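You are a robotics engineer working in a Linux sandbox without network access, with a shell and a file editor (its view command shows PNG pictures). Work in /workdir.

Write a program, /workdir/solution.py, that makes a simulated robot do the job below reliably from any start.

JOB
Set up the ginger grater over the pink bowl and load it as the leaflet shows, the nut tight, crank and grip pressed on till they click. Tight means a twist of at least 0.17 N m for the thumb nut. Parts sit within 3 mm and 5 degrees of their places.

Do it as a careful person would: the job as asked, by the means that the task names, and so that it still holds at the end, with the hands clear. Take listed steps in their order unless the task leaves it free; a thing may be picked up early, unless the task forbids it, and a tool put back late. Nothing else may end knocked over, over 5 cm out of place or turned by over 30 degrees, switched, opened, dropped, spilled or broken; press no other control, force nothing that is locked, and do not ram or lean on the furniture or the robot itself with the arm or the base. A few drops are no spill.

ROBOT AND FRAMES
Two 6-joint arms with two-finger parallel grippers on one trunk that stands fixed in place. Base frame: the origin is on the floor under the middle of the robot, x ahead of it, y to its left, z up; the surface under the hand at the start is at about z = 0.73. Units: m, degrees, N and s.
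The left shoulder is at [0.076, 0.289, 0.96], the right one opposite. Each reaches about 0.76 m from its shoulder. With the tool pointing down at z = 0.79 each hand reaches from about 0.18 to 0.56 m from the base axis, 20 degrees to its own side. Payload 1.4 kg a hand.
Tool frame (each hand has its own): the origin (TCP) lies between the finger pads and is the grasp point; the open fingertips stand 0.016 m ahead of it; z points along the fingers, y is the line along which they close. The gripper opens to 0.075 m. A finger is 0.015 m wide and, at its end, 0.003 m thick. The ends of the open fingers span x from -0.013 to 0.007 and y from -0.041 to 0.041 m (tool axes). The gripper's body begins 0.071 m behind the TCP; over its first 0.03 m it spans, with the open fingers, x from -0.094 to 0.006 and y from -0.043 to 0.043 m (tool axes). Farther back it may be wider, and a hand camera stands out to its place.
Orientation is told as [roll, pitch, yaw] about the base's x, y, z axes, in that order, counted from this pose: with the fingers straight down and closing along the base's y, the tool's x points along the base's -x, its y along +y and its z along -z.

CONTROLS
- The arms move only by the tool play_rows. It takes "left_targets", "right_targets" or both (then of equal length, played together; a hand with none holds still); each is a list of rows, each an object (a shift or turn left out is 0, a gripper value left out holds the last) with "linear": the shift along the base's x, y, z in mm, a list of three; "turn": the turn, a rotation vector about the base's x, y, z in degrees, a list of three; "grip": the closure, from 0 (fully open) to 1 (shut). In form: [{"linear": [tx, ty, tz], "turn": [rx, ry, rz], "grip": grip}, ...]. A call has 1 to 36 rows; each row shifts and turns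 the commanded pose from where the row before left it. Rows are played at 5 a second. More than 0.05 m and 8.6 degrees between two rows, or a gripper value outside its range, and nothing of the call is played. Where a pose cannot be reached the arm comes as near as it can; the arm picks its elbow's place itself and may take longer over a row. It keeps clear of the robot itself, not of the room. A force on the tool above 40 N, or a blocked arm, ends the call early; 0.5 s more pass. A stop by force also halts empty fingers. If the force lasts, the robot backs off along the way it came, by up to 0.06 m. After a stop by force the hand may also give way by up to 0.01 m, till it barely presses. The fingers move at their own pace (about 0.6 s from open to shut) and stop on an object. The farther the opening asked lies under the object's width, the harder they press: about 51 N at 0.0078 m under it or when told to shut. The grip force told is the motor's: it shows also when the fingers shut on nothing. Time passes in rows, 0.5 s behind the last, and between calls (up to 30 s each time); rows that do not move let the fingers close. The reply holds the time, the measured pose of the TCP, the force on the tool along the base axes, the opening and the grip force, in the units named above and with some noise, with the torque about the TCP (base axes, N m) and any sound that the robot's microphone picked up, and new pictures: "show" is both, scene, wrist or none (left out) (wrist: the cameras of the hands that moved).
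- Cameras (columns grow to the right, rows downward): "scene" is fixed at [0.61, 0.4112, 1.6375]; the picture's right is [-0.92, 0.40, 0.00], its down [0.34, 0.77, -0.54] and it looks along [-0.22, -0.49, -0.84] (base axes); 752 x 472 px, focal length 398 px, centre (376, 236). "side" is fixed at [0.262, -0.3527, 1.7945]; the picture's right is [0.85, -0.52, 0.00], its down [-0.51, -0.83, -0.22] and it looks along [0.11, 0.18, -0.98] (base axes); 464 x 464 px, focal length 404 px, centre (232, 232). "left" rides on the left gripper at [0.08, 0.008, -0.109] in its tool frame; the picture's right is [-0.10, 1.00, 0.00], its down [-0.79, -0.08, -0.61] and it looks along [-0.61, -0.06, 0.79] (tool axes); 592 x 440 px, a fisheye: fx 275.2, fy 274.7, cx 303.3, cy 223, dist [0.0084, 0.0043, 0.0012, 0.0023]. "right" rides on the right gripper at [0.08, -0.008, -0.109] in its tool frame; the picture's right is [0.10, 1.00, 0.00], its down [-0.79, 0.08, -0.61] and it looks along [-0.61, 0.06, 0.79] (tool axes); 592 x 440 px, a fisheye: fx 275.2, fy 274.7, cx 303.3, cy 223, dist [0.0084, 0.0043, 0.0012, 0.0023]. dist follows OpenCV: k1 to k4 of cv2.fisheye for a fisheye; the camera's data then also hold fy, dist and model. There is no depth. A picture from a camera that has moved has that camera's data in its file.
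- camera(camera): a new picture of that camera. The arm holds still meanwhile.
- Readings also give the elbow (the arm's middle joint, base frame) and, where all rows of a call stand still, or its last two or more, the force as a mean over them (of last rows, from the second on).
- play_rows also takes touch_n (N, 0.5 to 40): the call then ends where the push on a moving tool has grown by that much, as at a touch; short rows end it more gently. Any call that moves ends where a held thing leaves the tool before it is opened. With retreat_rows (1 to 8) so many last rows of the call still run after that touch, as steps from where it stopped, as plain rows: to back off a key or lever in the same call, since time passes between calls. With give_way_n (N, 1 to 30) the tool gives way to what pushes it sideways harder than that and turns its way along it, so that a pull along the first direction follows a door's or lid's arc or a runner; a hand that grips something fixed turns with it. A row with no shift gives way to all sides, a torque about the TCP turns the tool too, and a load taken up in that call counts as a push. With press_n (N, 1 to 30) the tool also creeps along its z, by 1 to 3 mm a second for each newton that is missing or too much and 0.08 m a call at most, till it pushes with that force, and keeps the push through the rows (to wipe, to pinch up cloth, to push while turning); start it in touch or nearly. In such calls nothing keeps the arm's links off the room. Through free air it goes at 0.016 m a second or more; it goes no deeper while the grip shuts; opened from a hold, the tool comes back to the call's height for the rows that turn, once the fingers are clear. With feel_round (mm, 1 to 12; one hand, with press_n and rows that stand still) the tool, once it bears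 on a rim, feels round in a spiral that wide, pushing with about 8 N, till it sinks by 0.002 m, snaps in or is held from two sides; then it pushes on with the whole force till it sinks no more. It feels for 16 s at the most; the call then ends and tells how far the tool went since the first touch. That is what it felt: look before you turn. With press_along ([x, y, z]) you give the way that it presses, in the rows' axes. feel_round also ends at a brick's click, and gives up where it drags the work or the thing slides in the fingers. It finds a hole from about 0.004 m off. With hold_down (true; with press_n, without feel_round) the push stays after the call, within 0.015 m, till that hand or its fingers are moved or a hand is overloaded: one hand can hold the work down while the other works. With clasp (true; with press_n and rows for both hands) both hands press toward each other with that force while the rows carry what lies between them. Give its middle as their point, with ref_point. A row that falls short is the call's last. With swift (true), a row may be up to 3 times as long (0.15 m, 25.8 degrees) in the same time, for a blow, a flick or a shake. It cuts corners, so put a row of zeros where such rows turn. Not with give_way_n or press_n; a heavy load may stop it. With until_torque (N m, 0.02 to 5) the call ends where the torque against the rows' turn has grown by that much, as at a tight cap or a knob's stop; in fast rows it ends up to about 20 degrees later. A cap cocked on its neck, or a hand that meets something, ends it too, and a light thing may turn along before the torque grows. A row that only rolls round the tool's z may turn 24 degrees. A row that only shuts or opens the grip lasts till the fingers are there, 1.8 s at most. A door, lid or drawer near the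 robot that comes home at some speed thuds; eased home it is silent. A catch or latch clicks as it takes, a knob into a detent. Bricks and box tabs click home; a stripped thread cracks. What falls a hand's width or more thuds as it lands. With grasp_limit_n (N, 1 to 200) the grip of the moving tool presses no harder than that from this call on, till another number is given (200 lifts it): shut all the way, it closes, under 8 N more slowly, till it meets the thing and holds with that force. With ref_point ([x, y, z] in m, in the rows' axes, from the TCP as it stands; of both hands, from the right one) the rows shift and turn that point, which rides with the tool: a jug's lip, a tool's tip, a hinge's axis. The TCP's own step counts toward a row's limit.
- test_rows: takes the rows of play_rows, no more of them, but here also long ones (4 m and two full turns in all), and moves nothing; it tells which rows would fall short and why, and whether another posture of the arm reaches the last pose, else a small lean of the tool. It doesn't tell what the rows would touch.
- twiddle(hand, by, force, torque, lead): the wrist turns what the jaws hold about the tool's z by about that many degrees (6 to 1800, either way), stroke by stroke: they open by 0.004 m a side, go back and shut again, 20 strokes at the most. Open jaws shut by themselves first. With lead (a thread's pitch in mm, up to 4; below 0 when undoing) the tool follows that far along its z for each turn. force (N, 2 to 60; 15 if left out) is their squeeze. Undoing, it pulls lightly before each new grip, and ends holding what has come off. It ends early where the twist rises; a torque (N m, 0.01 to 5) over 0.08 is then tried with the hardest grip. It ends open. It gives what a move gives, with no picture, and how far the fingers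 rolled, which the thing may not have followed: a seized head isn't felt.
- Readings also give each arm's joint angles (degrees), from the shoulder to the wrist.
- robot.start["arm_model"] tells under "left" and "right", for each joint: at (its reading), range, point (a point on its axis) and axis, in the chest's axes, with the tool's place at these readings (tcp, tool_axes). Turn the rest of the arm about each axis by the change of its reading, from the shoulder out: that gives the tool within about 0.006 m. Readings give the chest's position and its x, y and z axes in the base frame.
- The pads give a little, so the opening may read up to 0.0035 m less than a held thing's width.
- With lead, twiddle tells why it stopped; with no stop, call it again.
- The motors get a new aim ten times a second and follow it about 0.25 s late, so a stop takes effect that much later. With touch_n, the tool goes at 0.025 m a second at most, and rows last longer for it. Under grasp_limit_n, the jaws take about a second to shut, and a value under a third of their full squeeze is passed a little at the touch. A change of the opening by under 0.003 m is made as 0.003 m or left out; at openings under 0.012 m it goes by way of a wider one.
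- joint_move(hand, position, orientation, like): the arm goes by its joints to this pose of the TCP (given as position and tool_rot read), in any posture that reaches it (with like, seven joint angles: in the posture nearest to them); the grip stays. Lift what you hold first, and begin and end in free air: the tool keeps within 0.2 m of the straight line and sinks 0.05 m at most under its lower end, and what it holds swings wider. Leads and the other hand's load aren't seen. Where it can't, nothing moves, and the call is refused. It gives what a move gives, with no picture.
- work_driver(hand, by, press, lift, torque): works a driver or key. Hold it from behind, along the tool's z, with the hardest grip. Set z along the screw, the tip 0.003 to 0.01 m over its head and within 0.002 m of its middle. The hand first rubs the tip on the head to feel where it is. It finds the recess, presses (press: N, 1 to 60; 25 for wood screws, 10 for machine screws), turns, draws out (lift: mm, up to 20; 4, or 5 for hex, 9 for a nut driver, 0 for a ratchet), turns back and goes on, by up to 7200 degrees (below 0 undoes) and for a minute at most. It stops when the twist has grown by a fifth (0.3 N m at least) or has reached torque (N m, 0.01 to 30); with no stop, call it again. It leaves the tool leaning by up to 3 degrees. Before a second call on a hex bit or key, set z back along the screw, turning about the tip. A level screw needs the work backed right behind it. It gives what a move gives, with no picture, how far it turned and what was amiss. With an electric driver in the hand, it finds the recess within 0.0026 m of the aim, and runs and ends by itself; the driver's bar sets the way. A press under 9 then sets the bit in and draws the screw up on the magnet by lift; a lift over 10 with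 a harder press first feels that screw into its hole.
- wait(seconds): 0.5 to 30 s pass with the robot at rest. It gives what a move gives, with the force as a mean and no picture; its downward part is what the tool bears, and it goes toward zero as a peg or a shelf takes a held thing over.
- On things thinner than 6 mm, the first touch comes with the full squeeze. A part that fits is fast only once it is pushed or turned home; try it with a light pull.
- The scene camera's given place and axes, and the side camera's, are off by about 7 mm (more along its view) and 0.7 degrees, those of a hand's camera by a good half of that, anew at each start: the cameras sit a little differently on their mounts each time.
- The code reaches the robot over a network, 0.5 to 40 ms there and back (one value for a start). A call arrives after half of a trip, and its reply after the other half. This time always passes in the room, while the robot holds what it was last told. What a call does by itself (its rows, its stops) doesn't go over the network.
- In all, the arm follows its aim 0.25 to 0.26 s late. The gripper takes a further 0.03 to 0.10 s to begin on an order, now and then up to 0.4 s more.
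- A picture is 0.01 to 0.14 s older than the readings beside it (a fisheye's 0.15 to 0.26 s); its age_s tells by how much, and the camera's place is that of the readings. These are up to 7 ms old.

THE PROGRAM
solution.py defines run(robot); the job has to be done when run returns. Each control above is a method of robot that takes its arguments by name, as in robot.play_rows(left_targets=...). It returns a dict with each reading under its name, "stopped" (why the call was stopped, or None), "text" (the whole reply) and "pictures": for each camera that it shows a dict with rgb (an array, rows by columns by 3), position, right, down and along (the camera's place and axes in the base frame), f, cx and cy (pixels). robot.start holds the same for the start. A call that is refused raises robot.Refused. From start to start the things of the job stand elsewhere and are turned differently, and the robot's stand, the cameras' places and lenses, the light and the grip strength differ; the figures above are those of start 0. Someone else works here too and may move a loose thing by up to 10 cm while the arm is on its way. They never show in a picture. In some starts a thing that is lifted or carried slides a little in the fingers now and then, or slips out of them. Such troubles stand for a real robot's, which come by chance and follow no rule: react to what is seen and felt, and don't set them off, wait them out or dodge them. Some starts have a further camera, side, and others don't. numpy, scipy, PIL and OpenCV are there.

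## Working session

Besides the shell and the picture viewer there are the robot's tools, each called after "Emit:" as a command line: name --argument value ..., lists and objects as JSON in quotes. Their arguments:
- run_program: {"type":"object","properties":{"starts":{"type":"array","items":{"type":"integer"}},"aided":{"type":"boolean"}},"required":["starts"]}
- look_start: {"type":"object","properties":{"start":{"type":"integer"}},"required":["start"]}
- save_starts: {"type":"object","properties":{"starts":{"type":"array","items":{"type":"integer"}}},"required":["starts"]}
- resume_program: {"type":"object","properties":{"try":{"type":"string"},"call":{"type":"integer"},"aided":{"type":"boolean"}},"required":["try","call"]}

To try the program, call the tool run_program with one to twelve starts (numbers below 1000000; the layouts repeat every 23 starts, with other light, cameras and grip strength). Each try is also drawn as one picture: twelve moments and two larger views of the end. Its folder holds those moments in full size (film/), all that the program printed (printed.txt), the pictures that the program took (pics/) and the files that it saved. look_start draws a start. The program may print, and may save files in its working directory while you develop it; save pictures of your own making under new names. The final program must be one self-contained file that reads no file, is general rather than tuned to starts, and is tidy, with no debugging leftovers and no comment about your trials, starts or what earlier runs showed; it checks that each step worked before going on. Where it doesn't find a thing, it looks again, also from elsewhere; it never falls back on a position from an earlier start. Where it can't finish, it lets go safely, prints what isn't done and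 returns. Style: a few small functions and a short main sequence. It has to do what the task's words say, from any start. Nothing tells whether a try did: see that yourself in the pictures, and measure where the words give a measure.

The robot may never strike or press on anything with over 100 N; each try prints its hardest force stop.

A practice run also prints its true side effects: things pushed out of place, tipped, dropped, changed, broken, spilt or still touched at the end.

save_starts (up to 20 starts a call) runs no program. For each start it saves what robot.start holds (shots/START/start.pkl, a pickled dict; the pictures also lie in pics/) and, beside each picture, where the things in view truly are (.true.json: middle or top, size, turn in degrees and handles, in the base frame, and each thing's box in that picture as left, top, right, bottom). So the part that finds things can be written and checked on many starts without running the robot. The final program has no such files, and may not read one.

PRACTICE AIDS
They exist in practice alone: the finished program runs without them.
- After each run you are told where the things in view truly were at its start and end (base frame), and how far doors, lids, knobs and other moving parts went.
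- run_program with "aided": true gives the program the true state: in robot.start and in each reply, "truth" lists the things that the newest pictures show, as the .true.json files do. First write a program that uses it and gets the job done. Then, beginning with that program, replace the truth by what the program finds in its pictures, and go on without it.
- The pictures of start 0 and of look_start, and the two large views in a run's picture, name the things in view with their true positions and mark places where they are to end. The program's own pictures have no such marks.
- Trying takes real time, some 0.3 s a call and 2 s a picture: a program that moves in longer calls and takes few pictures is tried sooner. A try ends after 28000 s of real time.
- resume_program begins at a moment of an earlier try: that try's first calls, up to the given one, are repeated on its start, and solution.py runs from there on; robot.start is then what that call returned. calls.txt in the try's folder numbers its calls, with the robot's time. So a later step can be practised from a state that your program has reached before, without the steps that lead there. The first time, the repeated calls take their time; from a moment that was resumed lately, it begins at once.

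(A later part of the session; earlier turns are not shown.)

View /workdir/v/a.png

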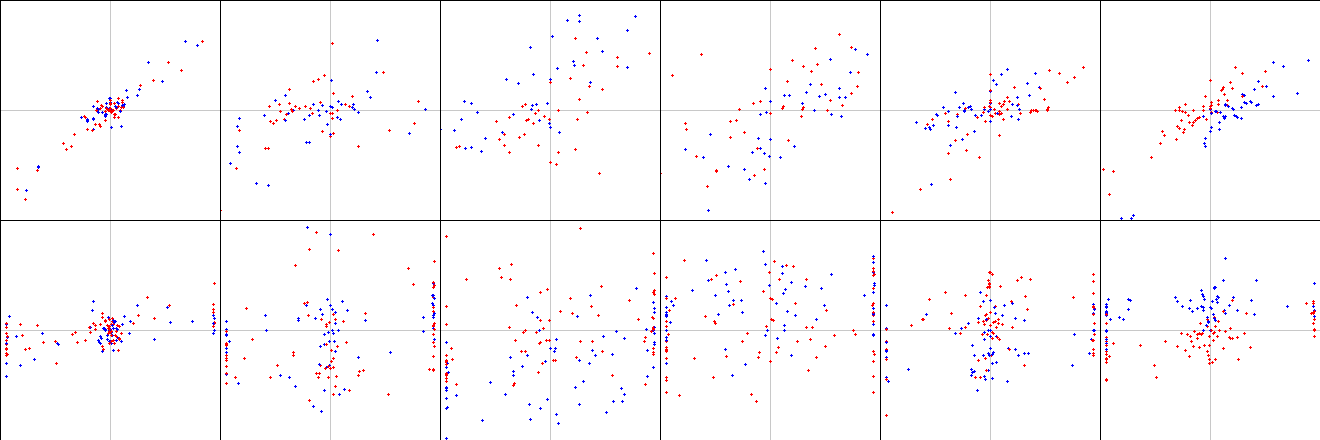

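```bash
cd /workdir && cat > dev/m3.py <<'E'
@harness
def run(robot):
    w=World(robot); a=w.right
    T=shift(450,-100,900)@turn('y',170)
    drive({a:a.joints_for(T)})
    R=[]
    for i in range(10):
        r=robot.play_rows(right_targets=[{}]); R.append(np.r_[np.array(r['right_position'])*1000,r['right_tool_rot'],r['right_joint angles'],np.array(r['right_elbow'])*1000])
    np.set_printoptions(precision=3)
    print('sd',np.std(R,0)); print(r['right_position'],r['right_tool_rot'],r['right_joint angles'])
    for i in range(3):
        r=robot.camera(camera='right'); p=r['pictures']['right']; print(p['position'],p['along'],p['right'],[k for k in r])
    note(w,robot.play_rows(right_targets=[{}]))
    np.set_printoptions(precision=1)
    for ax in range(3):
        P=[]; p0=np.array(w.reply['right_position'])*1000
        for s in [.5]*10+[-.5]*14:
            note(w,robot.play_rows(right_targets=[dict(linear=(np.eye(3)[ax]*s).tolist())])); P.append(np.array(w.reply['right_position'])*1000-p0)
        print(np.array(P).T)
E
python3 dev/build.py m3
```

```text
(no output)
```

Emit:
run_program --starts '[14]' --aided true

```text
start 14: the program ran to its end; ended at 64 s after 87 calls; force stops 0; side effects: none; picture: runs/020_start14/film.png
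truly, at the start (base frame, m): grater base middle [0.378, 0.079, 0.745], turned -89.0 degrees; catch bowl middle [0.455, 0.298, 0.76], turned 96.0 degrees; grater column middle [0.229, 0.131, 0.765], turned 26.0 degrees; drum housing middle [0.314, -0.349, 0.778], turned -145.0 degrees; grating drum middle [0.242, 0.312, 0.764], turned 93.0 degrees; feed hopper middle [0.411, -0.251, 0.758], turned 25.0 degrees; ginger chunk middle [0.385, 0.429, 0.748], turned 81.0 degrees; ginger chunk middle [0.425, 0.52, 0.748], turned -131.0 degrees; pusher middle [0.416, -0.51, 0.764], turned -77.0 degrees; thumb nut middle [0.31, -0.095, 0.739], turned -9.0 degrees; grater crank middle [0.502, -0.07, 0.74], turned 125.0 degrees; crank grip middle [0.209, -0.234, 0.742], turned 64.0 degrees; drum cradle middle [0.242, 0.321, 0.742], turned -87.0 degrees; leaflet middle [0.693, 0.051, 0.863], turned -89.0 degrees
truly, at the end (base frame, m): grater base middle [0.378, 0.079, 0.745], turned -89.0 degrees; catch bowl middle [0.455, 0.298, 0.76], turned 96.0 degrees; grater column middle [0.229, 0.131, 0.765], turned 26.0 degrees; drum housing middle [0.314, -0.349, 0.778], turned -145.0 degrees; grating drum middle [0.242, 0.312, 0.764], turned 93.0 degrees; feed hopper middle [0.411, -0.251, 0.758], turned 25.0 degrees; ginger chunk middle [0.385, 0.429, 0.748], turned 81.0 degrees; ginger chunk middle [0.425, 0.52, 0.748], turned -131.0 degrees; pusher middle [0.416, -0.51, 0.764], turned -77.0 degrees; thumb nut middle [0.31, -0.095, 0.739], turned -9.0 degrees; grater crank middle [0.502, -0.07, 0.74], turned 125.0 degrees; crank grip middle [0.209, -0.234, 0.742], turned 64.0 degrees; drum cradle middle [0.242, 0.321, 0.742], turned -87.0 degrees; leaflet middle [0.693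, 0.051, 0.863], turned -89.0 degrees
sd [0.092 0.15  0.064 0.    0.    0.03  0.03  0.    0.    0.    0.    0.    0.    0.312 0.388 0.03 ]
[0.449, -0.0996, 0.9007] [0.1, -9.8, -0.1] [26.3, 39.5, 0.0, 68.4, 63.3, 94.3, 26.1]
[ 0.351 -0.107  0.994] [ 0.735  0.059 -0.675] [-0.095  0.995 -0.016] ['stopped', 'text', 'taken', 'truth', 'pictures']
[ 0.351 -0.107  0.994] [ 0.735  0.059 -0.675] [-0.095  0.995 -0.016] ['stopped', 'text', 'taken', 'truth', 'pictures']
[ 0.351 -0.107  0.994] [ 0.735  0.059 -0.675] [-0.095  0.995 -0.016] ['stopped', 'text', 'taken', 'truth', 'pictures']
[[ 0.8  0.8  0.8  1.9  3.3  3.3  3.3  4.1  4.6  5.1  5.   4.9  4.2  4.2  4.2  2.5  2.3  1.8  1.8  0.5  0.5 -0.6 -0.6 -1.6]
 [-0.1  0.   0.   0.6  1.   1.   1.   0.9  1.   1.2  1.2  1.3  0.9  0.9  1.  -0.2  0.2  0.4  0.2  0.   0.  -0.2 -0.2 -0.4]
 [ 0.3  0.4  0.4  0.5  0.6  0.6  0.6  1.   0.   0.4  0.5  0.5 -0.4 -0.4 -0.5 -2.3 -2.1 -2.6 -2.7 -2.7 -2.7 -2.8 -3.  -3.4]]
[[-0.2 -0.1  0.6  0.2  0.2  0.2  0.   0.   0.1  0.8  0.5  0.8  0.8  0.7  0.7  0.3  0.2  0.2 -0.3 -0.4 -0.4 -0.6 -0.6 -0.4]
 [ 0.4  0.3  1.1  2.   1.9  1.9  3.4  3.4  3.4  4.6  5.   4.5  4.   3.9  3.8  3.4  2.1  2.1  1.8  1.1  1.1  0.6  0.6 -0.2]
 [ 0.   0.   1.2  0.8  0.8  0.8  2.   2.   2.   3.7  3.5  3.4  3.   2.9  2.9  2.3  1.4  1.3  1.2  0.3  0.3  0.3  0.3  0.1]]
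[[ 0.  -0.1 -0.5 -0.5 -0.5 -0.7 -0.7 -1.1 -0.6 -0.5 -0.5 -0.3 -0.3 -0.2  0.3  0.3  0.1  0.   0.  -0.3  0.   0.   0.3  0.2]
 [ 0.1 -0.1 -0.3 -0.3 -0.3 -0.4 -0.4 -0.7 -0.3 -0.3 -0.3 -0.6 -0.4 -0.4 -0.3 -0.3 -1.  -0.7 -0.7 -0.4 -1.  -0.8 -1.3 -1.1]
 [ 0.   0.5  0.5  0.5  0.5  1.5  1.5  2.2  4.   4.   4.1  3.9  4.1  4.1  3.9  4.   2.5  2.   2.   1.8  1.6  0.4  0.4 -0.4]]
```

```bash
cd /workdir && cat > dev/m3.py <<'E'
def path(a,aims):
    rows=rows_for(a,np.array([a.aim,*aims])); note(a.world,a.world.robot.play_rows(right_targets=rows)); a.aim=aims[-1]
@harness
def run(robot):
    w=World(robot); a=w.right; np.set_printoptions(precision=2); ch=np.random.default_rng(1)
    for T in (shift(420,-100,880)@turn('y',175),shift(400,50,880)@turn('z',70)@turn('y',140)):
      drive({a:a.joints_for(T)})
      for law in ('plain','peck4','peck8','dith'):
        E=[]
        for k in range(5):
            G=shift(*ch.uniform(-2,2,3))@T@from_step([0,0,0,*ch.uniform(-1,1,3)]); e=[]
            for it in range(5):
                g=a.aim+(a.joints_for(G)-a.read)*(1 if it<2 else .7); up=a.joints_for(shift(z=1)@G)-a.joints_for(G)
                if law=='plain': path(a,[g])
                if law=='peck4': path(a,[g+4*up,g])
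                if law=='peck8': path(a,[g+8*up,g+8*up,g+4*up,g])
                if law=='dith':
                    d=np.array([.3,1,.6,.6,.6,.4]); path(a,[g+d*s for s in (-1,-1,.8,.8,-.6,-.6,.4,.4,0)])
                path(a,[g]) if 0 else 0
                m=to_step(inv(G@shift(z=40))@a.pose@shift(z=40)); p=G[:3,:3]@m[:3]; e.append([norm(p[:2]),abs(p[2]),norm(m[3:])])
            E.append(e)
        print(law,*np.sqrt((np.array(E)**2).mean(0)).T)
E
python3 dev/build.py m3
```

```text
(no output)
```

Emit:
resume_program --try "020_start14" --call 1

```text
start 14: the program ran to its end; ended at 276 s after 202 calls; force stops 0; side effects: none; picture: runs/021_start14/film.png
truly, at the start (base frame, m): grater base middle [0.378, 0.079, 0.745], turned -89.0 degrees; catch bowl middle [0.455, 0.298, 0.76], turned 96.0 degrees; grater column middle [0.229, 0.131, 0.765], turned 26.0 degrees; drum housing middle [0.314, -0.349, 0.778], turned -145.0 degrees; grating drum middle [0.242, 0.312, 0.764], turned 93.0 degrees; feed hopper middle [0.411, -0.251, 0.758], turned 25.0 degrees; ginger chunk middle [0.385, 0.429, 0.748], turned 81.0 degrees; ginger chunk middle [0.425, 0.52, 0.748], turned -131.0 degrees; pusher middle [0.416, -0.51, 0.764], turned -77.0 degrees; thumb nut middle [0.31, -0.095, 0.739], turned -9.0 degrees; grater crank middle [0.502, -0.07, 0.74], turned 125.0 degrees; crank grip middle [0.209, -0.234, 0.742], turned 64.0 degrees; drum cradle middle [0.242, 0.321, 0.742], turned -87.0 degrees; leaflet middle [0.693, 0.051, 0.863], turned -89.0 degrees
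truly, at the end (base frame, m): grater base middle [0.378, 0.079, 0.745], turned -89.0 degrees; catch bowl middle [0.455, 0.298, 0.76], turned 96.0 degrees; grater column middle [0.229, 0.131, 0.765], turned 26.0 degrees; drum housing middle [0.314, -0.349, 0.778], turned -145.0 degrees; grating drum middle [0.242, 0.312, 0.764], turned 93.0 degrees; feed hopper middle [0.411, -0.251, 0.758], turned 25.0 degrees; ginger chunk middle [0.385, 0.429, 0.748], turned 81.0 degrees; ginger chunk middle [0.425, 0.52, 0.748], turned -131.0 degrees; pusher middle [0.416, -0.51, 0.764], turned -77.0 degrees; thumb nut middle [0.31, -0.095, 0.739], turned -9.0 degrees; grater crank middle [0.502, -0.07, 0.74], turned 125.0 degrees; crank grip middle [0.209, -0.234, 0.742], turned 64.0 degrees; drum cradle middle [0.242, 0.321, 0.742], turned -87.0 degrees; leaflet middle [0.693, 0.051, 0.863], turned -89.0 degrees
plain [1.32 0.76 0.52 0.7  0.78] [0.88 0.67 0.68 1.25 1.24] [0.46 0.21 0.19 0.29 0.18]
peck4 [1.61 0.81 0.98 0.51 0.96] [2.21 1.16 0.56 0.88 1.4 ] [0.46 0.23 0.2  0.24 0.24]
peck8 [1.26 1.12 0.66 0.45 0.67] [2.41 1.24 1.18 0.4  0.94] [0.47 0.31 0.22 0.23 0.25]
dith [0.64 0.96 0.9  1.   0.97] [0.75 0.76 1.01 0.95 0.5 ] [0.23 0.32 0.23 0.24 0.23]
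plain [1.35 1.54 1.18 1.09 0.86] [2.96 1.93 1.79 1.33 0.98] [0.45 0.29 0.25 0.26 0.32]
peck4 [1.07 0.77 0.77 0.94 1.26] [1.11 1.07 0.61 0.57 0.72] [0.35 0.31 0.21 0.22 0.25]
peck8 [1.02 0.76 0.6  0.87 0.7 ] [1.66 0.77 0.63 1.25 0.86] [0.37 0.18 0.21 0.23 0.24]
dith [1.13 0.75 1.28 0.86 0.56] [1.95 0.82 1.04 0.73 0.75] [0.35 0.23 0.35 0.19 0.22]
```

```bash
cd /workdir/dev && cat > /tmp/e.py <<'E'
import sys; sys.path.insert(0,'/workdir/dev')
from sub import *
sub('50','t not in things and t.kind not in (HOPPER, CRADLE)]','t not in things and t.kind is not CRADLE]')
sub('50','''    if found.merit < 0.8 and not company:
        upset = HELD if thing.parent in world.arms else LYING if thing.parent is world else spread(2.5, 3)
''','''    if found.merit < 0.75 and not company and not thing.fitted:
        upset = LYING if thing.parent is world else HELD
''')
sub('50','if second.merit > max(found.merit + 0.1, SEEN):','if second.merit > max(found.merit + 0.1, SEEN) + 4 / (second.support + 1):')
sub('50','''    def in_own_axes(''','''    @property
    def fitted(self):
        return isinstance(self.parent, Thing)

    def in_own_axes(''')
sub('65','.min(1) - 5,','.min(1) - 16,')
redef('60','nudge','''
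def nudge(arm, tool, pace=0.25):
    """Moves the aim by nearly as much as the tool is off a pose."""
    drive({arm: arm.aim + 0.8 * (arm.joints_for(tool) - arm.read)}, pace)


def slide(arm, way, length, push, stride=4):
    """Moves the tool along a line, pushing harder where it sticks. Tells how far it got."""
    start, trim, gone, force = arm.pose, arm.aim - arm.read, 0.0, 0.0
    while force <= push and gone < length:
        goal = arm.joints_for(shift(*way * min(gone + stride, length + 1.5)) @ start)
        drive({arm: goal + trim + arm.strain(goal, force * way)}, 0.15)
        before, gone = gone, (arm.pose - start)[:3, 3] @ way
        force = force + 1.5 if gone - before < 1.2 else max(force - 1.5, 0) if gone - before > 1.5 * stride else force
    return gone
''')
sub('40','def slide(view','def best_shift(view'); sub('40','+ slide(view','+ best_shift(view')
redef('75','line_up',''); redef('75','slide_in','')
s=open('/workdir/src/75_handle.py').read(); i=s.index('def insert')
open('/workdir/src/75_handle.py','w').write(s[:i]+'''def enter(arm, thing, seat, until):
    """Finds the way into the seat by light touches that spiral out from where the pictures show it."""
    glide(arm, over(thing, seat, seat.depth + 9))
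    for touch in range(16):
        if touch % 6 == 5:
            frame_mouth(arm, thing, seat)
        aside = turn("z", 137.5 * touch) @ shift(0.55 * touch ** 0.5) @ turn("z", 1.2 * math.sin(touch) - 137.5 * touch)
        for height in (6, 4.5, 3, 1.5, 0):
            nudge(arm, over(thing, seat, seat.depth + height, aside))
            if height == 6:
                hover = arm.aim
            if height == 6 and touch % 3 == 2 or height in (6, 3) and touch == 0:
                watch(thing, seat, arm.world.arms)
        trim = arm.aim - arm.read
        slide(arm, -seat.pose[:3, 2], miss_of(thing, seat)[2] - until, 2)
        if miss_of(thing, seat)[2] < until + 2:
            return drive({arm: arm.read + trim}, 0.25)
        drive({arm: hover + (hover - arm.read) / 2}, 0.25)
        thing.loosen(spread(0.3, 0.7))
    raise Setback(f"the {thing.name} does not go in")


def insert(arm, thing, seat):
    bring(arm, thing, seat)
    enter(arm, thing, seat, max(seat.depth - 8, 0))
    slide(arm, -seat.pose[:3, 2], miss_of(thing, seat)[2] + 4, seat.push)
    if miss_of(thing, seat)[2] > 4:
        raise Setback(f"the {thing.name} sticks")


def confirm(thing, seat):
    """Takes the thing as fitted, if a camera sees it so."""
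    thing.put(seat.host, seat.place, spread(0.3, 0.4))
    if not any([look(arm, seat.host, thing) for arm in thing.world.arms]):
        raise Setback(f"the {thing.name} is not seen in its place")


''')
redef('75','over','''
def over(thing, seat, height, aside=EYE):
    """The pose of the tool that holds the thing so high over its seat."""
    return seat.pose @ aside @ shift(z=height) @ inv(thing.place)
''')
sub('75','''    mouth = at(seat.pose, (0, 0, seat.depth + 8))
    point_camera(arm.other, mouth, [thing, seat.host], [seat.pose[:3, 2], unit(mouth - arm.camera.pose[:3, 3])])
''','''    frame_mouth(arm, thing, seat)


def frame_mouth(arm, thing, seat):
    mouth = at(seat.pose, (0, 0, seat.depth + 8))
    point_camera(arm.other, mouth, [thing, seat.host], [seat.pose[:3, 2], unit(mouth - arm.camera.pose[:3, 3])])
    watch(thing, seat, [arm.other])
''')
sub('hooks.py',"for _n in 'take_hold pick let_go fetch bring line_up insert travel set_jaws'.split(): _trace(_n)\nfor _n in 'slide_in miss_of'.split(): _trace(_n,True)",
"for _n in 'take_hold pick let_go fetch bring enter insert travel set_jaws confirm frame_mouth'.split(): _trace(_n)\n_slide=slide\ndef slide(arm,way,length,push,*a,**k):\n    r=_slide(arm,way,length,push,*a,**k); log('slid',r,'of',length,'F',wrench(arm)[:3]@way); return r")
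sub('hooks.py',"log('miss',np.array2string(m,precision=2),*(['F',-wrench(a)[:3]@seat.pose[:3,2]] if isinstance(a,Arm) else []))","log('miss',m)")
E
python3 /tmp/e.py; cat > m1.py <<'E'
@harness
def run(robot):
    w=begin(robot)
    for th,seat in ((w.bowl,Seat(w.base,shift(-39,0,15.7),3,2)),(w.column,Seat(w.base,shift(60,-11,15.7),15.3))):
        if th.parent is not w: continue
        a=fetch(th,seat,w.arms); insert(a,th,seat); let_go(a,seat.host); confirm(th,seat); snap(w,th.name)
    th,seat=w.nut,Seat(w.base,shift(60,-52.1,21.7),9.3)
    a=fetch(th,seat,[w.left],NUT.grasps[:,2,2]<-.999); bring(a,th,seat); snap(w,'nutover')
E
python3 build.py m1
```

```text
(no output)
```

Emit:
run_program --starts '[14]' --aided true

```text
start 14: the program ran to its end; ended at 128 s after 116 calls; force stops 0; side effects: none; picture: runs/022_start14/film.png
truly, at the start (base frame, m): grater base middle [0.378, 0.079, 0.745], turned -89.0 degrees; catch bowl middle [0.455, 0.298, 0.76], turned 96.0 degrees; grater column middle [0.229, 0.131, 0.765], turned 26.0 degrees; drum housing middle [0.314, -0.349, 0.778], turned -145.0 degrees; grating drum middle [0.242, 0.312, 0.764], turned 93.0 degrees; feed hopper middle [0.411, -0.251, 0.758], turned 25.0 degrees; ginger chunk middle [0.385, 0.429, 0.748], turned 81.0 degrees; ginger chunk middle [0.425, 0.52, 0.748], turned -131.0 degrees; pusher middle [0.416, -0.51, 0.764], turned -77.0 degrees; thumb nut middle [0.31, -0.095, 0.739], turned -9.0 degrees; grater crank middle [0.502, -0.07, 0.74], turned 125.0 degrees; crank grip middle [0.209, -0.234, 0.742], turned 64.0 degrees; drum cradle middle [0.242, 0.321, 0.742], turned -87.0 degrees; leaflet middle [0.693, 0.051, 0.863], turned -89.0 degrees
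truly, at the end (base frame, m): grater base middle [0.378, 0.079, 0.745], turned -89.0 degrees; catch bowl middle [0.378, 0.116, 0.775], turned 52.0 degrees; grater column middle [0.369, 0.019, 0.779], turned -88.0 degrees; drum housing middle [0.314, -0.349, 0.778], turned -145.0 degrees; grating drum middle [0.242, 0.312, 0.764], turned 93.0 degrees; feed hopper middle [0.411, -0.251, 0.758], turned 25.0 degrees; ginger chunk middle [0.385, 0.429, 0.748], turned 81.0 degrees; ginger chunk middle [0.425, 0.52, 0.748], turned -131.0 degrees; pusher middle [0.416, -0.51, 0.764], turned -77.0 degrees; thumb nut middle [0.364, -0.124, 0.739], turned -11.0 degrees; grater crank middle [0.502, -0.07, 0.74], turned 125.0 degrees; crank grip middle [0.209, -0.234, 0.742], turned 64.0 degrees; leaflet middle [0.693, 0.051, 0.863], turned -89.0 degrees; drum cradle middle [0.242, 0.321, 0.742], turned -87.0 degrees
CRASH Setback('the nut is not where it was')
```

```bash
cd /workdir && X='> travel\|set_jaws\|> bring\|> take_hold\|> insert\|see \|grp ' ./L 022
```

```text
 3 mount [0.1 2.9 -6.7 0. 0.1 0.2]
 4 mount [-1.3 -0.6 6.2 0.1 0. 0.3]
 11 SNAP begin cpu 1.23 t 19.70
 11 > fetch bowl _ (left right)
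 11 > pick left bowl [30.3 52.5 59.9 -45.9 -171.5 12.] 4
 25 > frame_mouth left bowl _
 27 > enter left bowl _ 0
 37 miss [-0.5 -0.4 4.1 0.1 0.1 -0.1]
 39 slid 4.44 of 4.09 F 1.96
 39 miss [-1.4 0. -0.3 0. 0. -0.2]
 40 miss [-1.3 0. -0.1 0. 0. -0.1]
 42 slid 1.21 of 3.95 F 5.41
 42 miss [-1.6 0.2 -1.1 -0.1 0.2 -0.]
 42 > let_go left base
 45 > confirm bowl _
 47 SNAP bowl cpu 6.88 t 55.80
 47 > fetch column _ (left right)
 48 > pick left column [1.4 11. 47.9 0. -170. 0.] 30
 66 > frame_mouth left column _
 68 > enter left column _ 7.30
 78 miss [1. 1.7 17.3 0.4 -0.4 0.1]
 80 slid 0.82 of 10.05 F 1.66
 80 miss [1.7 1.7 16.5 0.4 -0.5 0.]
 86 miss [-0.1 0.2 16.6 0.1 0.1 1.1]
 88 slid 0.44 of 9.31 F 1.48
 88 miss [0.7 0.9 16.2 0. -0.3 0.9]
 96 miss [0.2 -2.2 16.1 -0.2 -0. 1.]
 99 slid 14.23 of 8.79 F -2.39
 99 miss [-0.7 -0.1 1.8 -0.1 -0.1 1.]
 100 miss [-1.1 -0.1 1.5 -0. 0.1 0.9]
 106 slid 2.94 of 5.54 F 5.93
 106 miss [0.6 0.6 -1.4 -0. -0.3 1.]
 106 > let_go left base
 109 > confirm column _
 111 SNAP column cpu 12.44 t 118.70
 111 > fetch nut _ (left) ..
 112 > pick left nut [0. 0. 22. 166.3 68.9 -0.] 24.20
 116 SETBACK the nut is not where it was
 116 CRASH the nut is not where it was
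 116 END cpu 12.66
```

```bash
cd /workdir/dev && cat > /tmp/a.py <<'E'
import sys; sys.path.insert(0,'/workdir/dev')
from load import *
import layouts
ims=[]
for s,i in ((0,0),(3,1),(9,0),(12,1)):
    P=[p for p in pics(f'010_start{s}') if p['cam']=='right']; p=P[i]
    rgb=p['rgb']; coarse = rgb[::8, ::8].reshape(-1, 3).astype(np.float32)
    white = np.median(coarse[coarse.sum(1) >= np.percentile(coarse.sum(1), 65)], 0)
    b=cv2.GaussianBlur(rgb/white,(0,0),2); d=np.log((b[...,2]+b[...,1]+.02)/(2*b[...,0]+.02))
    ims.append(np.vstack([cv2.resize(rgb[...,::-1],(340,253)),cv2.resize(np.dstack([np.clip(128+d*1200,0,255).astype(np.uint8)]*3),(340,253))]))
sheet(ims,4)
from scipy.spatial import ConvexHull
out=[]
for i in range(23):
    T=layouts.truth(i); parts=[t for t in T if t['name'] not in('leaflet','tape measure') and t['name'].split()[-1] in 'base bowl column housing drum hopper chunk pusher nut crank grip cradle'.split()]
    far=max(t['centre'][0]+max(t['size'][:2])/2 for t in parts); L=[t for t in T if t['name']=='leaflet']; H=ConvexHull([t['centre'][:2] for t in parts]).equations
    o=[(t['name'][:4],round((H[:,:2]@t['centre'][:2]+H[:,2]).max(),2)) for t in T if t not in parts and t['name']!='leaflet']
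    out.append(f"{i}: {far:.2f} {[(round(l['centre'][0]-.096,2),round(l['centre'][1],2),int(l['yaw'])) for l in L]} y{min(t['centre'][1] for t in parts):.2f},{max(t['centre'][1] for t in parts):.2f} {o}")
print(' | '.join(out))
E
python3 /tmp/a.py
```

```text
0: 0.72 [] y-0.56,0.22 [] | 1: 0.64 [] y-0.36,0.38 [] | 2: 0.59 [] y-0.46,0.28 [] | 3: 0.67 [] y-0.60,0.31 [] | 4: 0.59 [(0.62, -0.06, -90)] y-0.55,0.32 [] | 5: 0.67 [] y-0.49,0.47 [] | 6: 0.63 [] y-0.34,0.50 [] | 7: 0.68 [] y-0.52,0.43 [] | 8: 0.73 [] y-0.55,0.22 [] | 9: 0.81 [] y-0.32,0.34 [] | 10: 0.66 [(0.69, -0.1, -92)] y-0.46,0.41 [] | 11: 0.64 [] y-0.53,0.47 [] | 12: 0.66 [] y-0.57,0.30 [] | 13: 0.67 [] y-0.49,0.33 [] | 14: 0.54 [(0.6, 0.05, -89)] y-0.51,0.52 [] | 15: 0.77 [] y-0.36,0.31 [] | 16: 0.67 [] y-0.59,0.39 [] | 17: 0.69 [] y-0.43,0.53 [] | 18: 0.67 [] y-0.40,0.51 [] | 19: 0.69 [] y-0.38,0.38 [] | 20: 0.72 [] y-0.48,0.41 [] | 21: 0.68 [] y-0.43,0.33 [] | 22: 0.70 [] y-0.45,0.49 []
```

View /workdir/v/a.png

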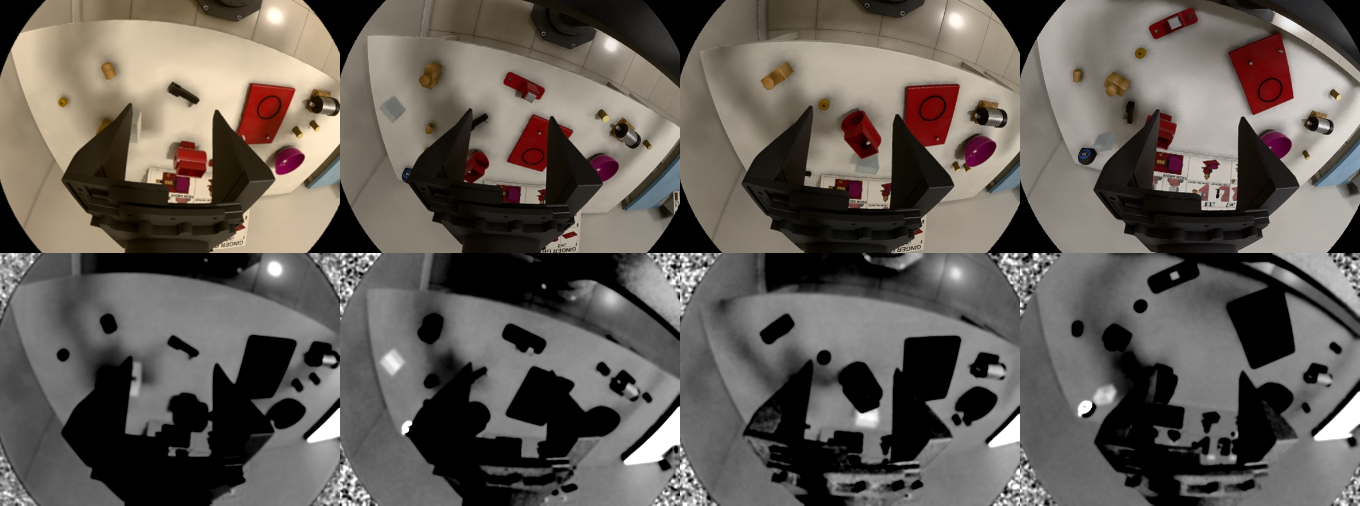

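```bash
cd /workdir/dev && cat > /tmp/a.py <<'E'
import sys; sys.path.insert(0,'/workdir/dev')
from load import *
for s in (0,3,8,9,12,15):
    T={}
    for p in pics(f'010_start{s}'):
        for t in p['truth']: T[t['name']]=t
    print(s,[(k[:11],t['centre'][:2],int(t['yaw'])) for k,t in T.items() if k.split()[-1] not in 'bowl column housing drum hopper chunk pusher nut crank grip cradle'.split()])
print(p.keys(),[ (p['cam'],p['read'][p['cam']+'_position'] if p['cam'] in('left','right') else '') for p in pics('010_start15')]); print(T['tape measure'],T['drum cradle'],T['grating drum'])
E
python3 /tmp/a.py
```

```text
0 [('grater base', [0.462, -0.01], 8)]
3 [('grater base', [0.529, -0.121], 172)]
8 [('grater base', [0.587, -0.201], 44)]
9 [('grater base', [0.479, 0.054], 15)]
12 [('grater base', [0.314, -0.065], -139), ('leaflet', [0.737, -0.154], -90)]
15 [('grater base', [0.438, 0.086], -152), ('tape measur', [0.382, -0.594], -123), ('leaflet', [0.71, -0.288], -136)]
dict_keys(['position', 'right', 'down', 'along', 'f', 'cx', 'cy', 'age_s', 'rgb', 'tag', 'cam', 'truth', 'read']) [('scene', ''), ('right', [0.31, -0.1229, 0.9716]), ('left', [0.3024, 0.1415, 0.978]), ('side', ''), ('left', [0.3071, 0.2563, 1.0001]), ('right', [0.3069, -0.2559, 0.9991]), ('left', [0.2915, 0.0674, 1.0186]), ('right', [0.3037, -0.4713, 1.0209]), ('scene', ''), ('left', [0.391, 0.2986, 1.0216]), ('right', [0.39, -0.3032, 1.0216]), ('left', [0.3064, 0.4727, 1.0184]), ('right', [0.2942, -0.0647, 1.0171]), ('scene', '')]Traceback (most recent call last):
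  File "/tmp/a.py", line 8, in <module>
    print(p.keys(),[ (p['cam'],p['read'][p['cam']+'_position'] if p['cam'] in('left','right') else '') for p in pics('010_start15')]); print(T['tape measure'],T['drum cradle'],T['grating drum'])
                                                                                                                                                               ~^^^^^^^^^^^^^^^
KeyError: 'drum cradle'
```

```bash
cd /workdir/dev && cat > /tmp/a.py <<'E'
import sys; sys.path.insert(0,'/workdir/dev')
from load import *
ims=[]
for i in range(24):
    p=pickle.load(open(f'../shots/{i}/start.pkl','rb'))['pictures']['scene']; v=View(p,None)
    C=np.eye(4); C[:3]=np.c_[p['right'],p['down'],p['along'],np.array(p['position'])*1000]
    X,Y=np.meshgrid(np.linspace(1200,100,165),np.linspace(730,-730,220),indexing='ij')
    im=sample(v.rgb,v.project(at(inv(C),np.dstack([X,Y,0*X+730]))))[...,::-1].copy()
    cv2.putText(im,f"{i} {np.round(p['position'],1)}",(2,160),0,.35,(255,0,0)); im[0]=0; im[:,0]=0; ims.append(im)
sheet(ims,6)
E
python3 /tmp/a.py
```

```text
(no output)
```

View /workdir/v/a.png

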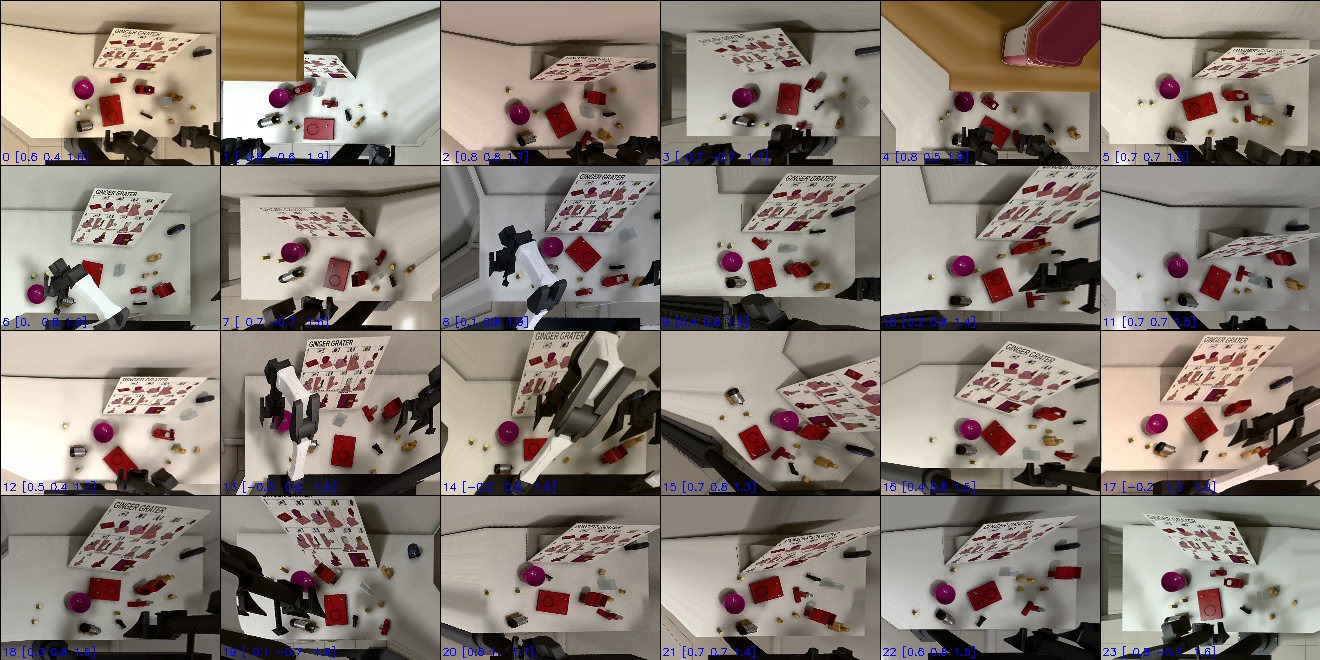

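```bash
cd /workdir/dev && cat > /tmp/e.py <<'E'
import sys; sys.path.insert(0,'/workdir/dev')
from sub import *
sub('40','''    return np.array([np.ones_like(hue), *hues, ramp(light, 0.55, 0.3), np.ones_like(hue)])''',
'''    red, green, blue = cv2.split(cv2.GaussianBlur(rgb / white, (0, 0), 1.5))
    glass = ramp((green + blue) / (2 * red + 0.01), 1.0, 1.04) * ramp(light, 0.2, 0.35)
    return np.array([np.ones_like(hue), *hues, ramp(light, 0.5, 0.25) * (1 - np.max(hues, 0) * ramp(light, 0.1, 0.2)), glass])''')
E
python3 /tmp/e.py; cat > /tmp/a.py <<'E'
import sys; sys.path.insert(0,'/workdir/dev')
from load import *
import layouts
ims=[]
col=np.array([[255,255,255],[0,0,255],[255,0,255],[0,190,255],[0,0,0],[255,200,0]],np.uint8)
for s,cam,i in ((3,'left',-2),(8,'left',-2),(15,'right',-2),(12,'right',-2)):
    p=[p for p in pics(f'010_start{s}') if p['cam']==cam][i]; v=View(p,None); t=v.tints.copy(); t[0]=.5
    ims+=[p['rgb'][20:270,40:550,::-1],col[t.argmax(0)][20:270,40:550]]
sheet(ims,2)
E
python3 /tmp/a.py
```

```text
(no output)
```

View /workdir/v/a.png

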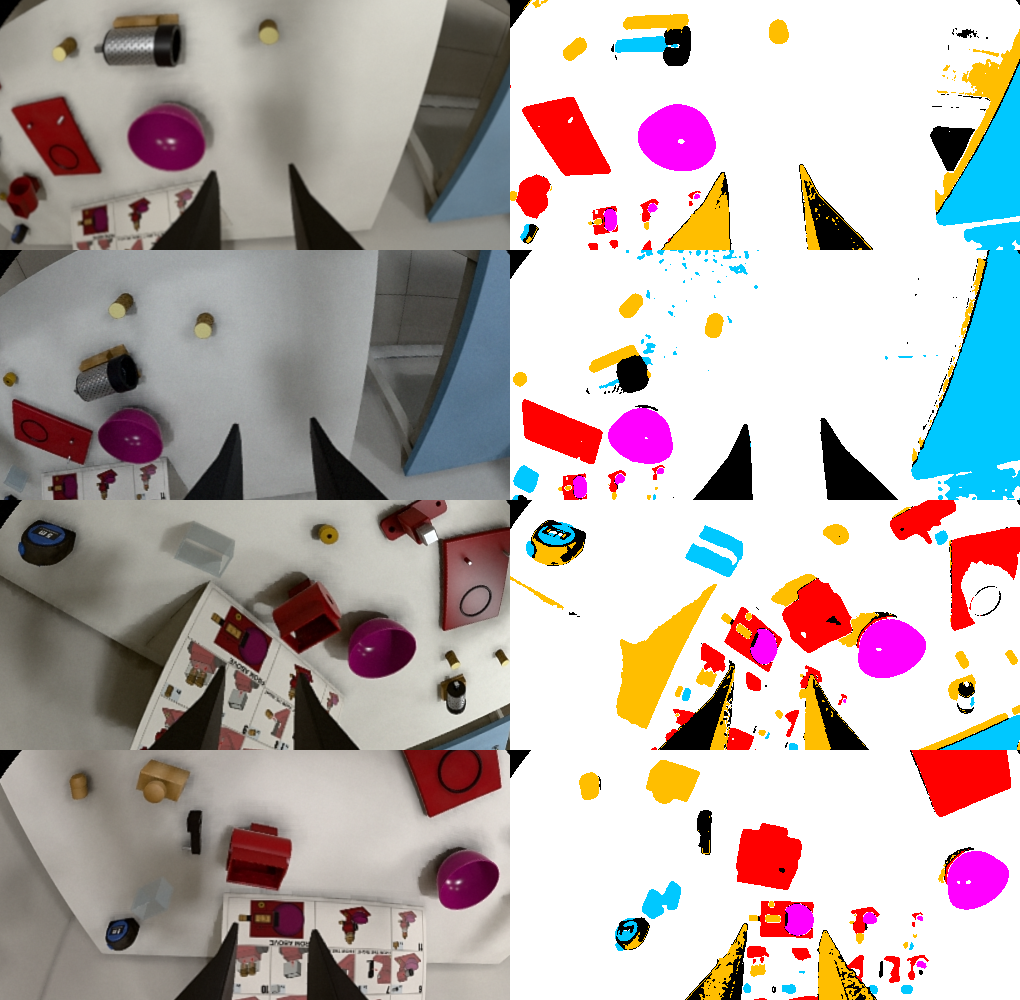

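```bash
cd /workdir/dev && cat > /tmp/e.py <<'E'
import sys; sys.path.insert(0,'/workdir/dev')
from sub import *
redef('40','tints_of','''
def tints_of(rgb):
    """How much each pixel is of each tint, taking the bright parts of the picture for white."""
    coarse = rgb[::8, ::8].reshape(-1, 3).astype(np.float32)
    white = np.median(coarse[coarse.sum(1) >= np.percentile(coarse.sum(1), 65)], 0) + 0.1
    hue, depth, light = cv2.split(cv2.cvtColor(cv2.GaussianBlur(rgb / white, (0, 0), 0.7), cv2.COLOR_RGB2HSV))
    hues = [ramp(abs(wrap(hue - middle)), 22, 13) * ramp(depth, least, least + 0.17) * ramp(light, 0.04, 0.12)
            for middle, least in ((1, 0.2), (-40, 0.2), (43, 0.12 + 0.2 * ramp(light, 0.8, 0.3)))]
    red, green, blue = cv2.split(cv2.GaussianBlur(rgb / white, (0, 0), 1.5))
    glass = ramp((green + blue) / (2 * red + 0.01), 1.0, 1.04) * ramp(light, 0.2, 0.35)
    return np.array([np.ones_like(hue), *hues, ramp(light, 0.5, 0.25), glass])
''')
sub('20','''It has a tint up to some height."""

    def __init__(self, solids, cuts=(), marks=(), tint=ANY, tinted_to=np.inf):
        self.solids, self.cuts, self.tint, self.tinted_to = solids, cuts, tint, tinted_to
        self.corners = np.vstack([s.corners for s in solids])
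''','''It has a tint between two heights."""

    def __init__(self, solids, cuts=(), marks=(), tint=ANY, tinted=(-99, 999)):
        self.solids, self.cuts, self.tint, self.tinted = solids, cuts, tint, tinted
        self.corners = np.vstack([s.corners for s in solids])
        self.patch = self.corners[np.digitize(self.corners[:, 2], tinted) == 1]
''')
sub('20','tint = np.where(point[:, 2] < self.tinted_to, self.tint, ANY)','tint = np.where((np.digitize(point[:, 2], self.tinted) == 1) & (self.tint != GLASS), self.tint, ANY)')
sub('30','RED, 19)','RED, (0, 19))'); sub('30','tinted_to=52.5','tinted=(-1, 52.5)'); sub('30','tinted_to=18.5','tinted=(-1, 18.5)')
sub('30','[ring(shift(z=-31), 25.3)]),','[ring(shift(z=-31), 25.3)], DARK, (36, 59)),')
sub('30','both(14.45), (0, 56))]),','both(14.45), (0, 56))], tint=GLASS),')
sub('50','''        self.name, self.kind, self.shape, self.known = name, kind, kind.shape, False
''','''        self.name, self.kind, self.shape, self.known = name, kind, kind.shape, 0.0
''')
sub('50','''and on another thing once it is fitted."""''','''and on another thing once it is fitted.
    It is known as surely as the best sighting of it was, from 0 to 1."""''')
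sub('50','def best_fit(view, group, guess, doubt, blockers):','def best_fit(view, group, guess, doubt, blockers, start=None):')
sub('50','''    steps = np.random.default_rng(0).multi''','''    if start is not None:
        return fit(view, group, guess, doubt, start, 0, blockers)
    steps = np.random.default_rng(0).multi''')
sub('50','def observe(view, thing, *company):','def observe(view, thing, *company, start=None):')
sub('50','found = best_fit(view, group, guess, doubt, blockers)','found = best_fit(view, group, guess, doubt, blockers, start)')
open('/workdir/src/70_find.py','w').write('''# ---------------------------------------------------------------- finding things

SURE = 0.6


def patches(view):
    """The tint and the convex outline of each coloured patch in a picture, largest first."""
    found = []
    for tint in (RED, PINK, TAN, DARK, GLASS):
        mask = view.tints[tint] > (0.9 + view.tints[RED] + view.tints[PINK] if tint == DARK else 0.5)
        mask = cv2.morphologyEx(mask.astype(np.uint8), cv2.MORPH_OPEN, np.ones((3, 3)))
        mask = cv2.morphologyEx(mask, cv2.MORPH_CLOSE, np.ones((9, 9) if tint in (DARK, GLASS) else (1, 1)))
        found += [(tint, cv2.convexHull(edge)[:, 0].astype(np.float32))
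                  for edge in cv2.findContours(mask, cv2.RETR_EXTERNAL, cv2.CHAIN_APPROX_SIMPLE)[0] if cv2.contourArea(edge) > 40]
    return sorted(found, key=lambda patch: -cv2.contourArea(patch[1]))


def centre_of(outline):
    moments = cv2.moments(outline)
    return np.array([moments["m10"], moments["m01"]], np.float32) / (moments["m00"] + 1e-9)


def likeness(view, shape, pose, outline):
    """How much an outline has in common with that of the shape's tinted part, middle on middle."""
    own = cv2.convexHull(view.project(at(pose, shape.patch)).astype(np.float32))[:, 0]
    common = cv2.intersectConvexConvex(own - centre_of(own), outline - centre_of(outline))[0]
    return common / (cv2.contourArea(own) + cv2.contourArea(outline) - common)


def lay_on_ray(eye, ray, stance, point):
    """The pose on the table in which a point of a thing in the given stance lies on a camera's ray."""
    point, ray = at(stance, point), eye[:3, :3] @ ray
    return shift(*eye[:3, 3] + ray * (TABLE + point[2] - eye[2, 3]) / min(ray[2], -0.1) - point) @ stance


def sightings(view, outline, kind):
    """Ways to read a patch as a thing of some kind: how well it fits, the pose on the table, the pose in the camera's frame."""
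    eye, shape = view.camera.pose, kind.shape
    ray, middle = view.rays(centre_of(outline)), (shape.patch.max(0) + shape.patch.min(0)) / 2
    yaws = range(0, 360 // len(kind.folds) if kind.rests[0, 2, 2] > 0.9 else 360, 15)
    poses = [(lay_on_ray(eye, ray, turn("z", yaw) @ rest, middle), rest) for yaw in yaws for rest in kind.rests]
    if poses[0][0][0, 3] < 100 or min(norm(poses[0][0][:2, 3] - shoulder[:2]) for shoulder in SHOULDER.values()) > 820:
        return
    alike = np.array([likeness(view, shape, inv(eye) @ pose, outline) for pose, _ in poses])
    for pose, rest in [poses[i] for i in np.argsort(-alike)[:10] if alike[i] > max(0.5, alike.max() - 0.2)]:
        matrix = carry(inv(pose) @ shift(*at(pose, middle)))
        found = fit(view, [(shape, EYE)], inv(eye) @ pose, matrix @ spread(5, 5, 5, 2, 2, 10) @ matrix.T, inv(eye) @ pose, 8)
        quality = found.merit * likeness(view, shape, found.pose, outline) ** 0.5 * found.support / (found.support + 6)
        stance = turn("z", yaw_of(eye @ found.pose @ inv(rest))) @ rest
        yield quality, kind, lay_on_ray(eye, unit(at(found.pose, shape.middle)), stance, shape.middle), found.pose


def scan(view):
    """Takes in every loose thing that a picture shows; a better sighting overrules a worse one."""
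    world = view.camera.world
    loose = [thing for thing in world.things if thing.parent is world and thing is not world.cradle]
    for tint, outline in patches(view):
        found = [s for kind in dict.fromkeys(t.kind for t in loose if t.shape.tint == tint) for s in sightings(view, outline, kind)]
        quality, kind, pose, seen = max(found, key=lambda sighting: sighting[0], default=(0,) * 4)
        if quality < 0.35:
            continue
        apart = {t: norm(t.middle - at(pose, kind.shape.middle)) for t in world.things if t.known and t is not world.cradle}
        rivals = [t for t in apart if apart[t] < (45 if t.kind is kind else 22)]
        same = [t for t in rivals if t.kind is kind and min(norm(to_step(inv(pose) @ t.pose @ f)[3:]) for f in kind.folds) < 20]
        thing = min((t for t in loose if t.kind is kind), key=lambda t: apart[t] - 99 if t in rivals else t.known)
        if thing not in same:
            if any(t.known > quality or t not in loose for t in [thing, *rivals]):
                continue
            for rival in rivals:
                rival.known = 0.0
            thing.put(world, pose, spread(0))
            thing.loosen(spread(30, 30, 0.3, 0.5, 0.5, 15))
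        thing.known = max(thing.known, quality)
        observe(view, thing, start=seen)


''')
E
python3 /tmp/e.py; cat > t_find.py <<'E'
from t_plan import *
import layouts
for s in (0,3,8,9,12,15):
    P=[p for p in pics(f'010_start{s}') if p['cam'] in('left','right')]
    r=R(); r.start=pickle.load(open(f'../shots/{s}/start.pkl','rb')); r.start['truth']=layouts.truth(s); _D.truth={}; w=World(_Spy(r)); t0=time.time()
    for p in P:
        a=getattr(w,p['cam']); w.reply=p['read']; [b.follow() for b in w.arms]; v=View(p,a.camera)
        if not hasattr(a,'lens'): calibrate_camera.__globals__['photograph']=lambda a:v; calibrate_camera(a)
        scan(v)
    o=[]
    for t in w.things:
        ts=_D.truth.get(_NAMES[t.name])
        if t is w.cradle: continue
        if not ts or not t.known: o.append(f'{t.name[:4]} {t.known:.2f} ?'); continue
        G=min((true_pose(t,u) for u in ts),key=lambda G:norm(G[:3,3]-t.pose[:3,3]))
        o.append(f"{t.name[:4]} {t.known:.2f} {norm(at(G,t.shape.middle)-t.middle):.0f}/{min(norm(to_step(inv(G)@t.pose@f)[3:]) for f in t.kind.folds):.0f}")
    print(s,round(time.time()-t0),' | '.join(o))
E
sed -i 's/^from t_plan import \*/exec(open("t_plan.py").read().split("if __name__")[0])/' t_find.py; python3 t_find.py
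```

```text
0 27 base 0.93 11/1 | bowl 0.71 12/3 | drum 0.76 10/0 | hous 0.72 14/1 | colu 0.66 14/0 | push 0.79 14/0 | cran 0.58 12/0 | ging 0.74 11/5 | seco 0.75 11/5 | nut 0.59 15/2 | grip 0.64 13/0 | hopp 0.73 15/0
3 31 base 0.92 8/0 | bowl 0.74 4/6 | drum 0.74 5/1 | hous 0.63 9/179 | colu 0.77 9/0 | push 0.86 11/1 | cran 0.57 10/1 | ging 0.73 6/6 | seco 0.72 3/5 | nut 0.61 12/1 | grip 0.64 11/2 | hopp 0.74 12/1
8 27 base 0.93 4/1 | bowl 0.73 4/5 | drum 0.79 4/0 | hous 0.73 4/1 | colu 0.67 2/1 | push 0.86 6/0 | cran 0.45 4/3 | ging 0.73 4/6 | seco 0.73 6/3 | nut 0.68 3/2 | grip 0.67 5/1 | hopp 0.75 10/1
9 30 base 0.94 5/0 | bowl 0.78 3/2 | drum 0.85 4/0 | hous 0.71 6/0 | colu 0.64 5/1 | push 0.82 6/0 | cran 0.38 15/179 | ging 0.55 4/1 | seco 0.66 4/6 | nut 0.69 6/2 | grip 0.60 6/1 | hopp 0.77 7/1
12 27 base 0.93 8/0 | bowl 0.74 10/4 | drum 0.79 11/1 | hous 0.76 8/0 | colu 0.82 9/1 | push 0.84 7/0 | cran 0.52 7/1 | ging 0.74 11/2 | seco 0.70 11/6 | nut 0.65 8/3 | grip 0.66 7/0 | hopp 0.77 6/0
15 32 base 0.94 4/0 | bowl 0.77 4/5 | drum 0.00 ? | hous 0.78 4/1 | colu 0.73 2/0 | push 0.81 3/1 | cran 0.61 2/1 | ging 0.65 5/5 | seco 0.65 5/4 | nut 0.70 3/4 | grip 0.54 3/1 | hopp 0.74 4/0
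```

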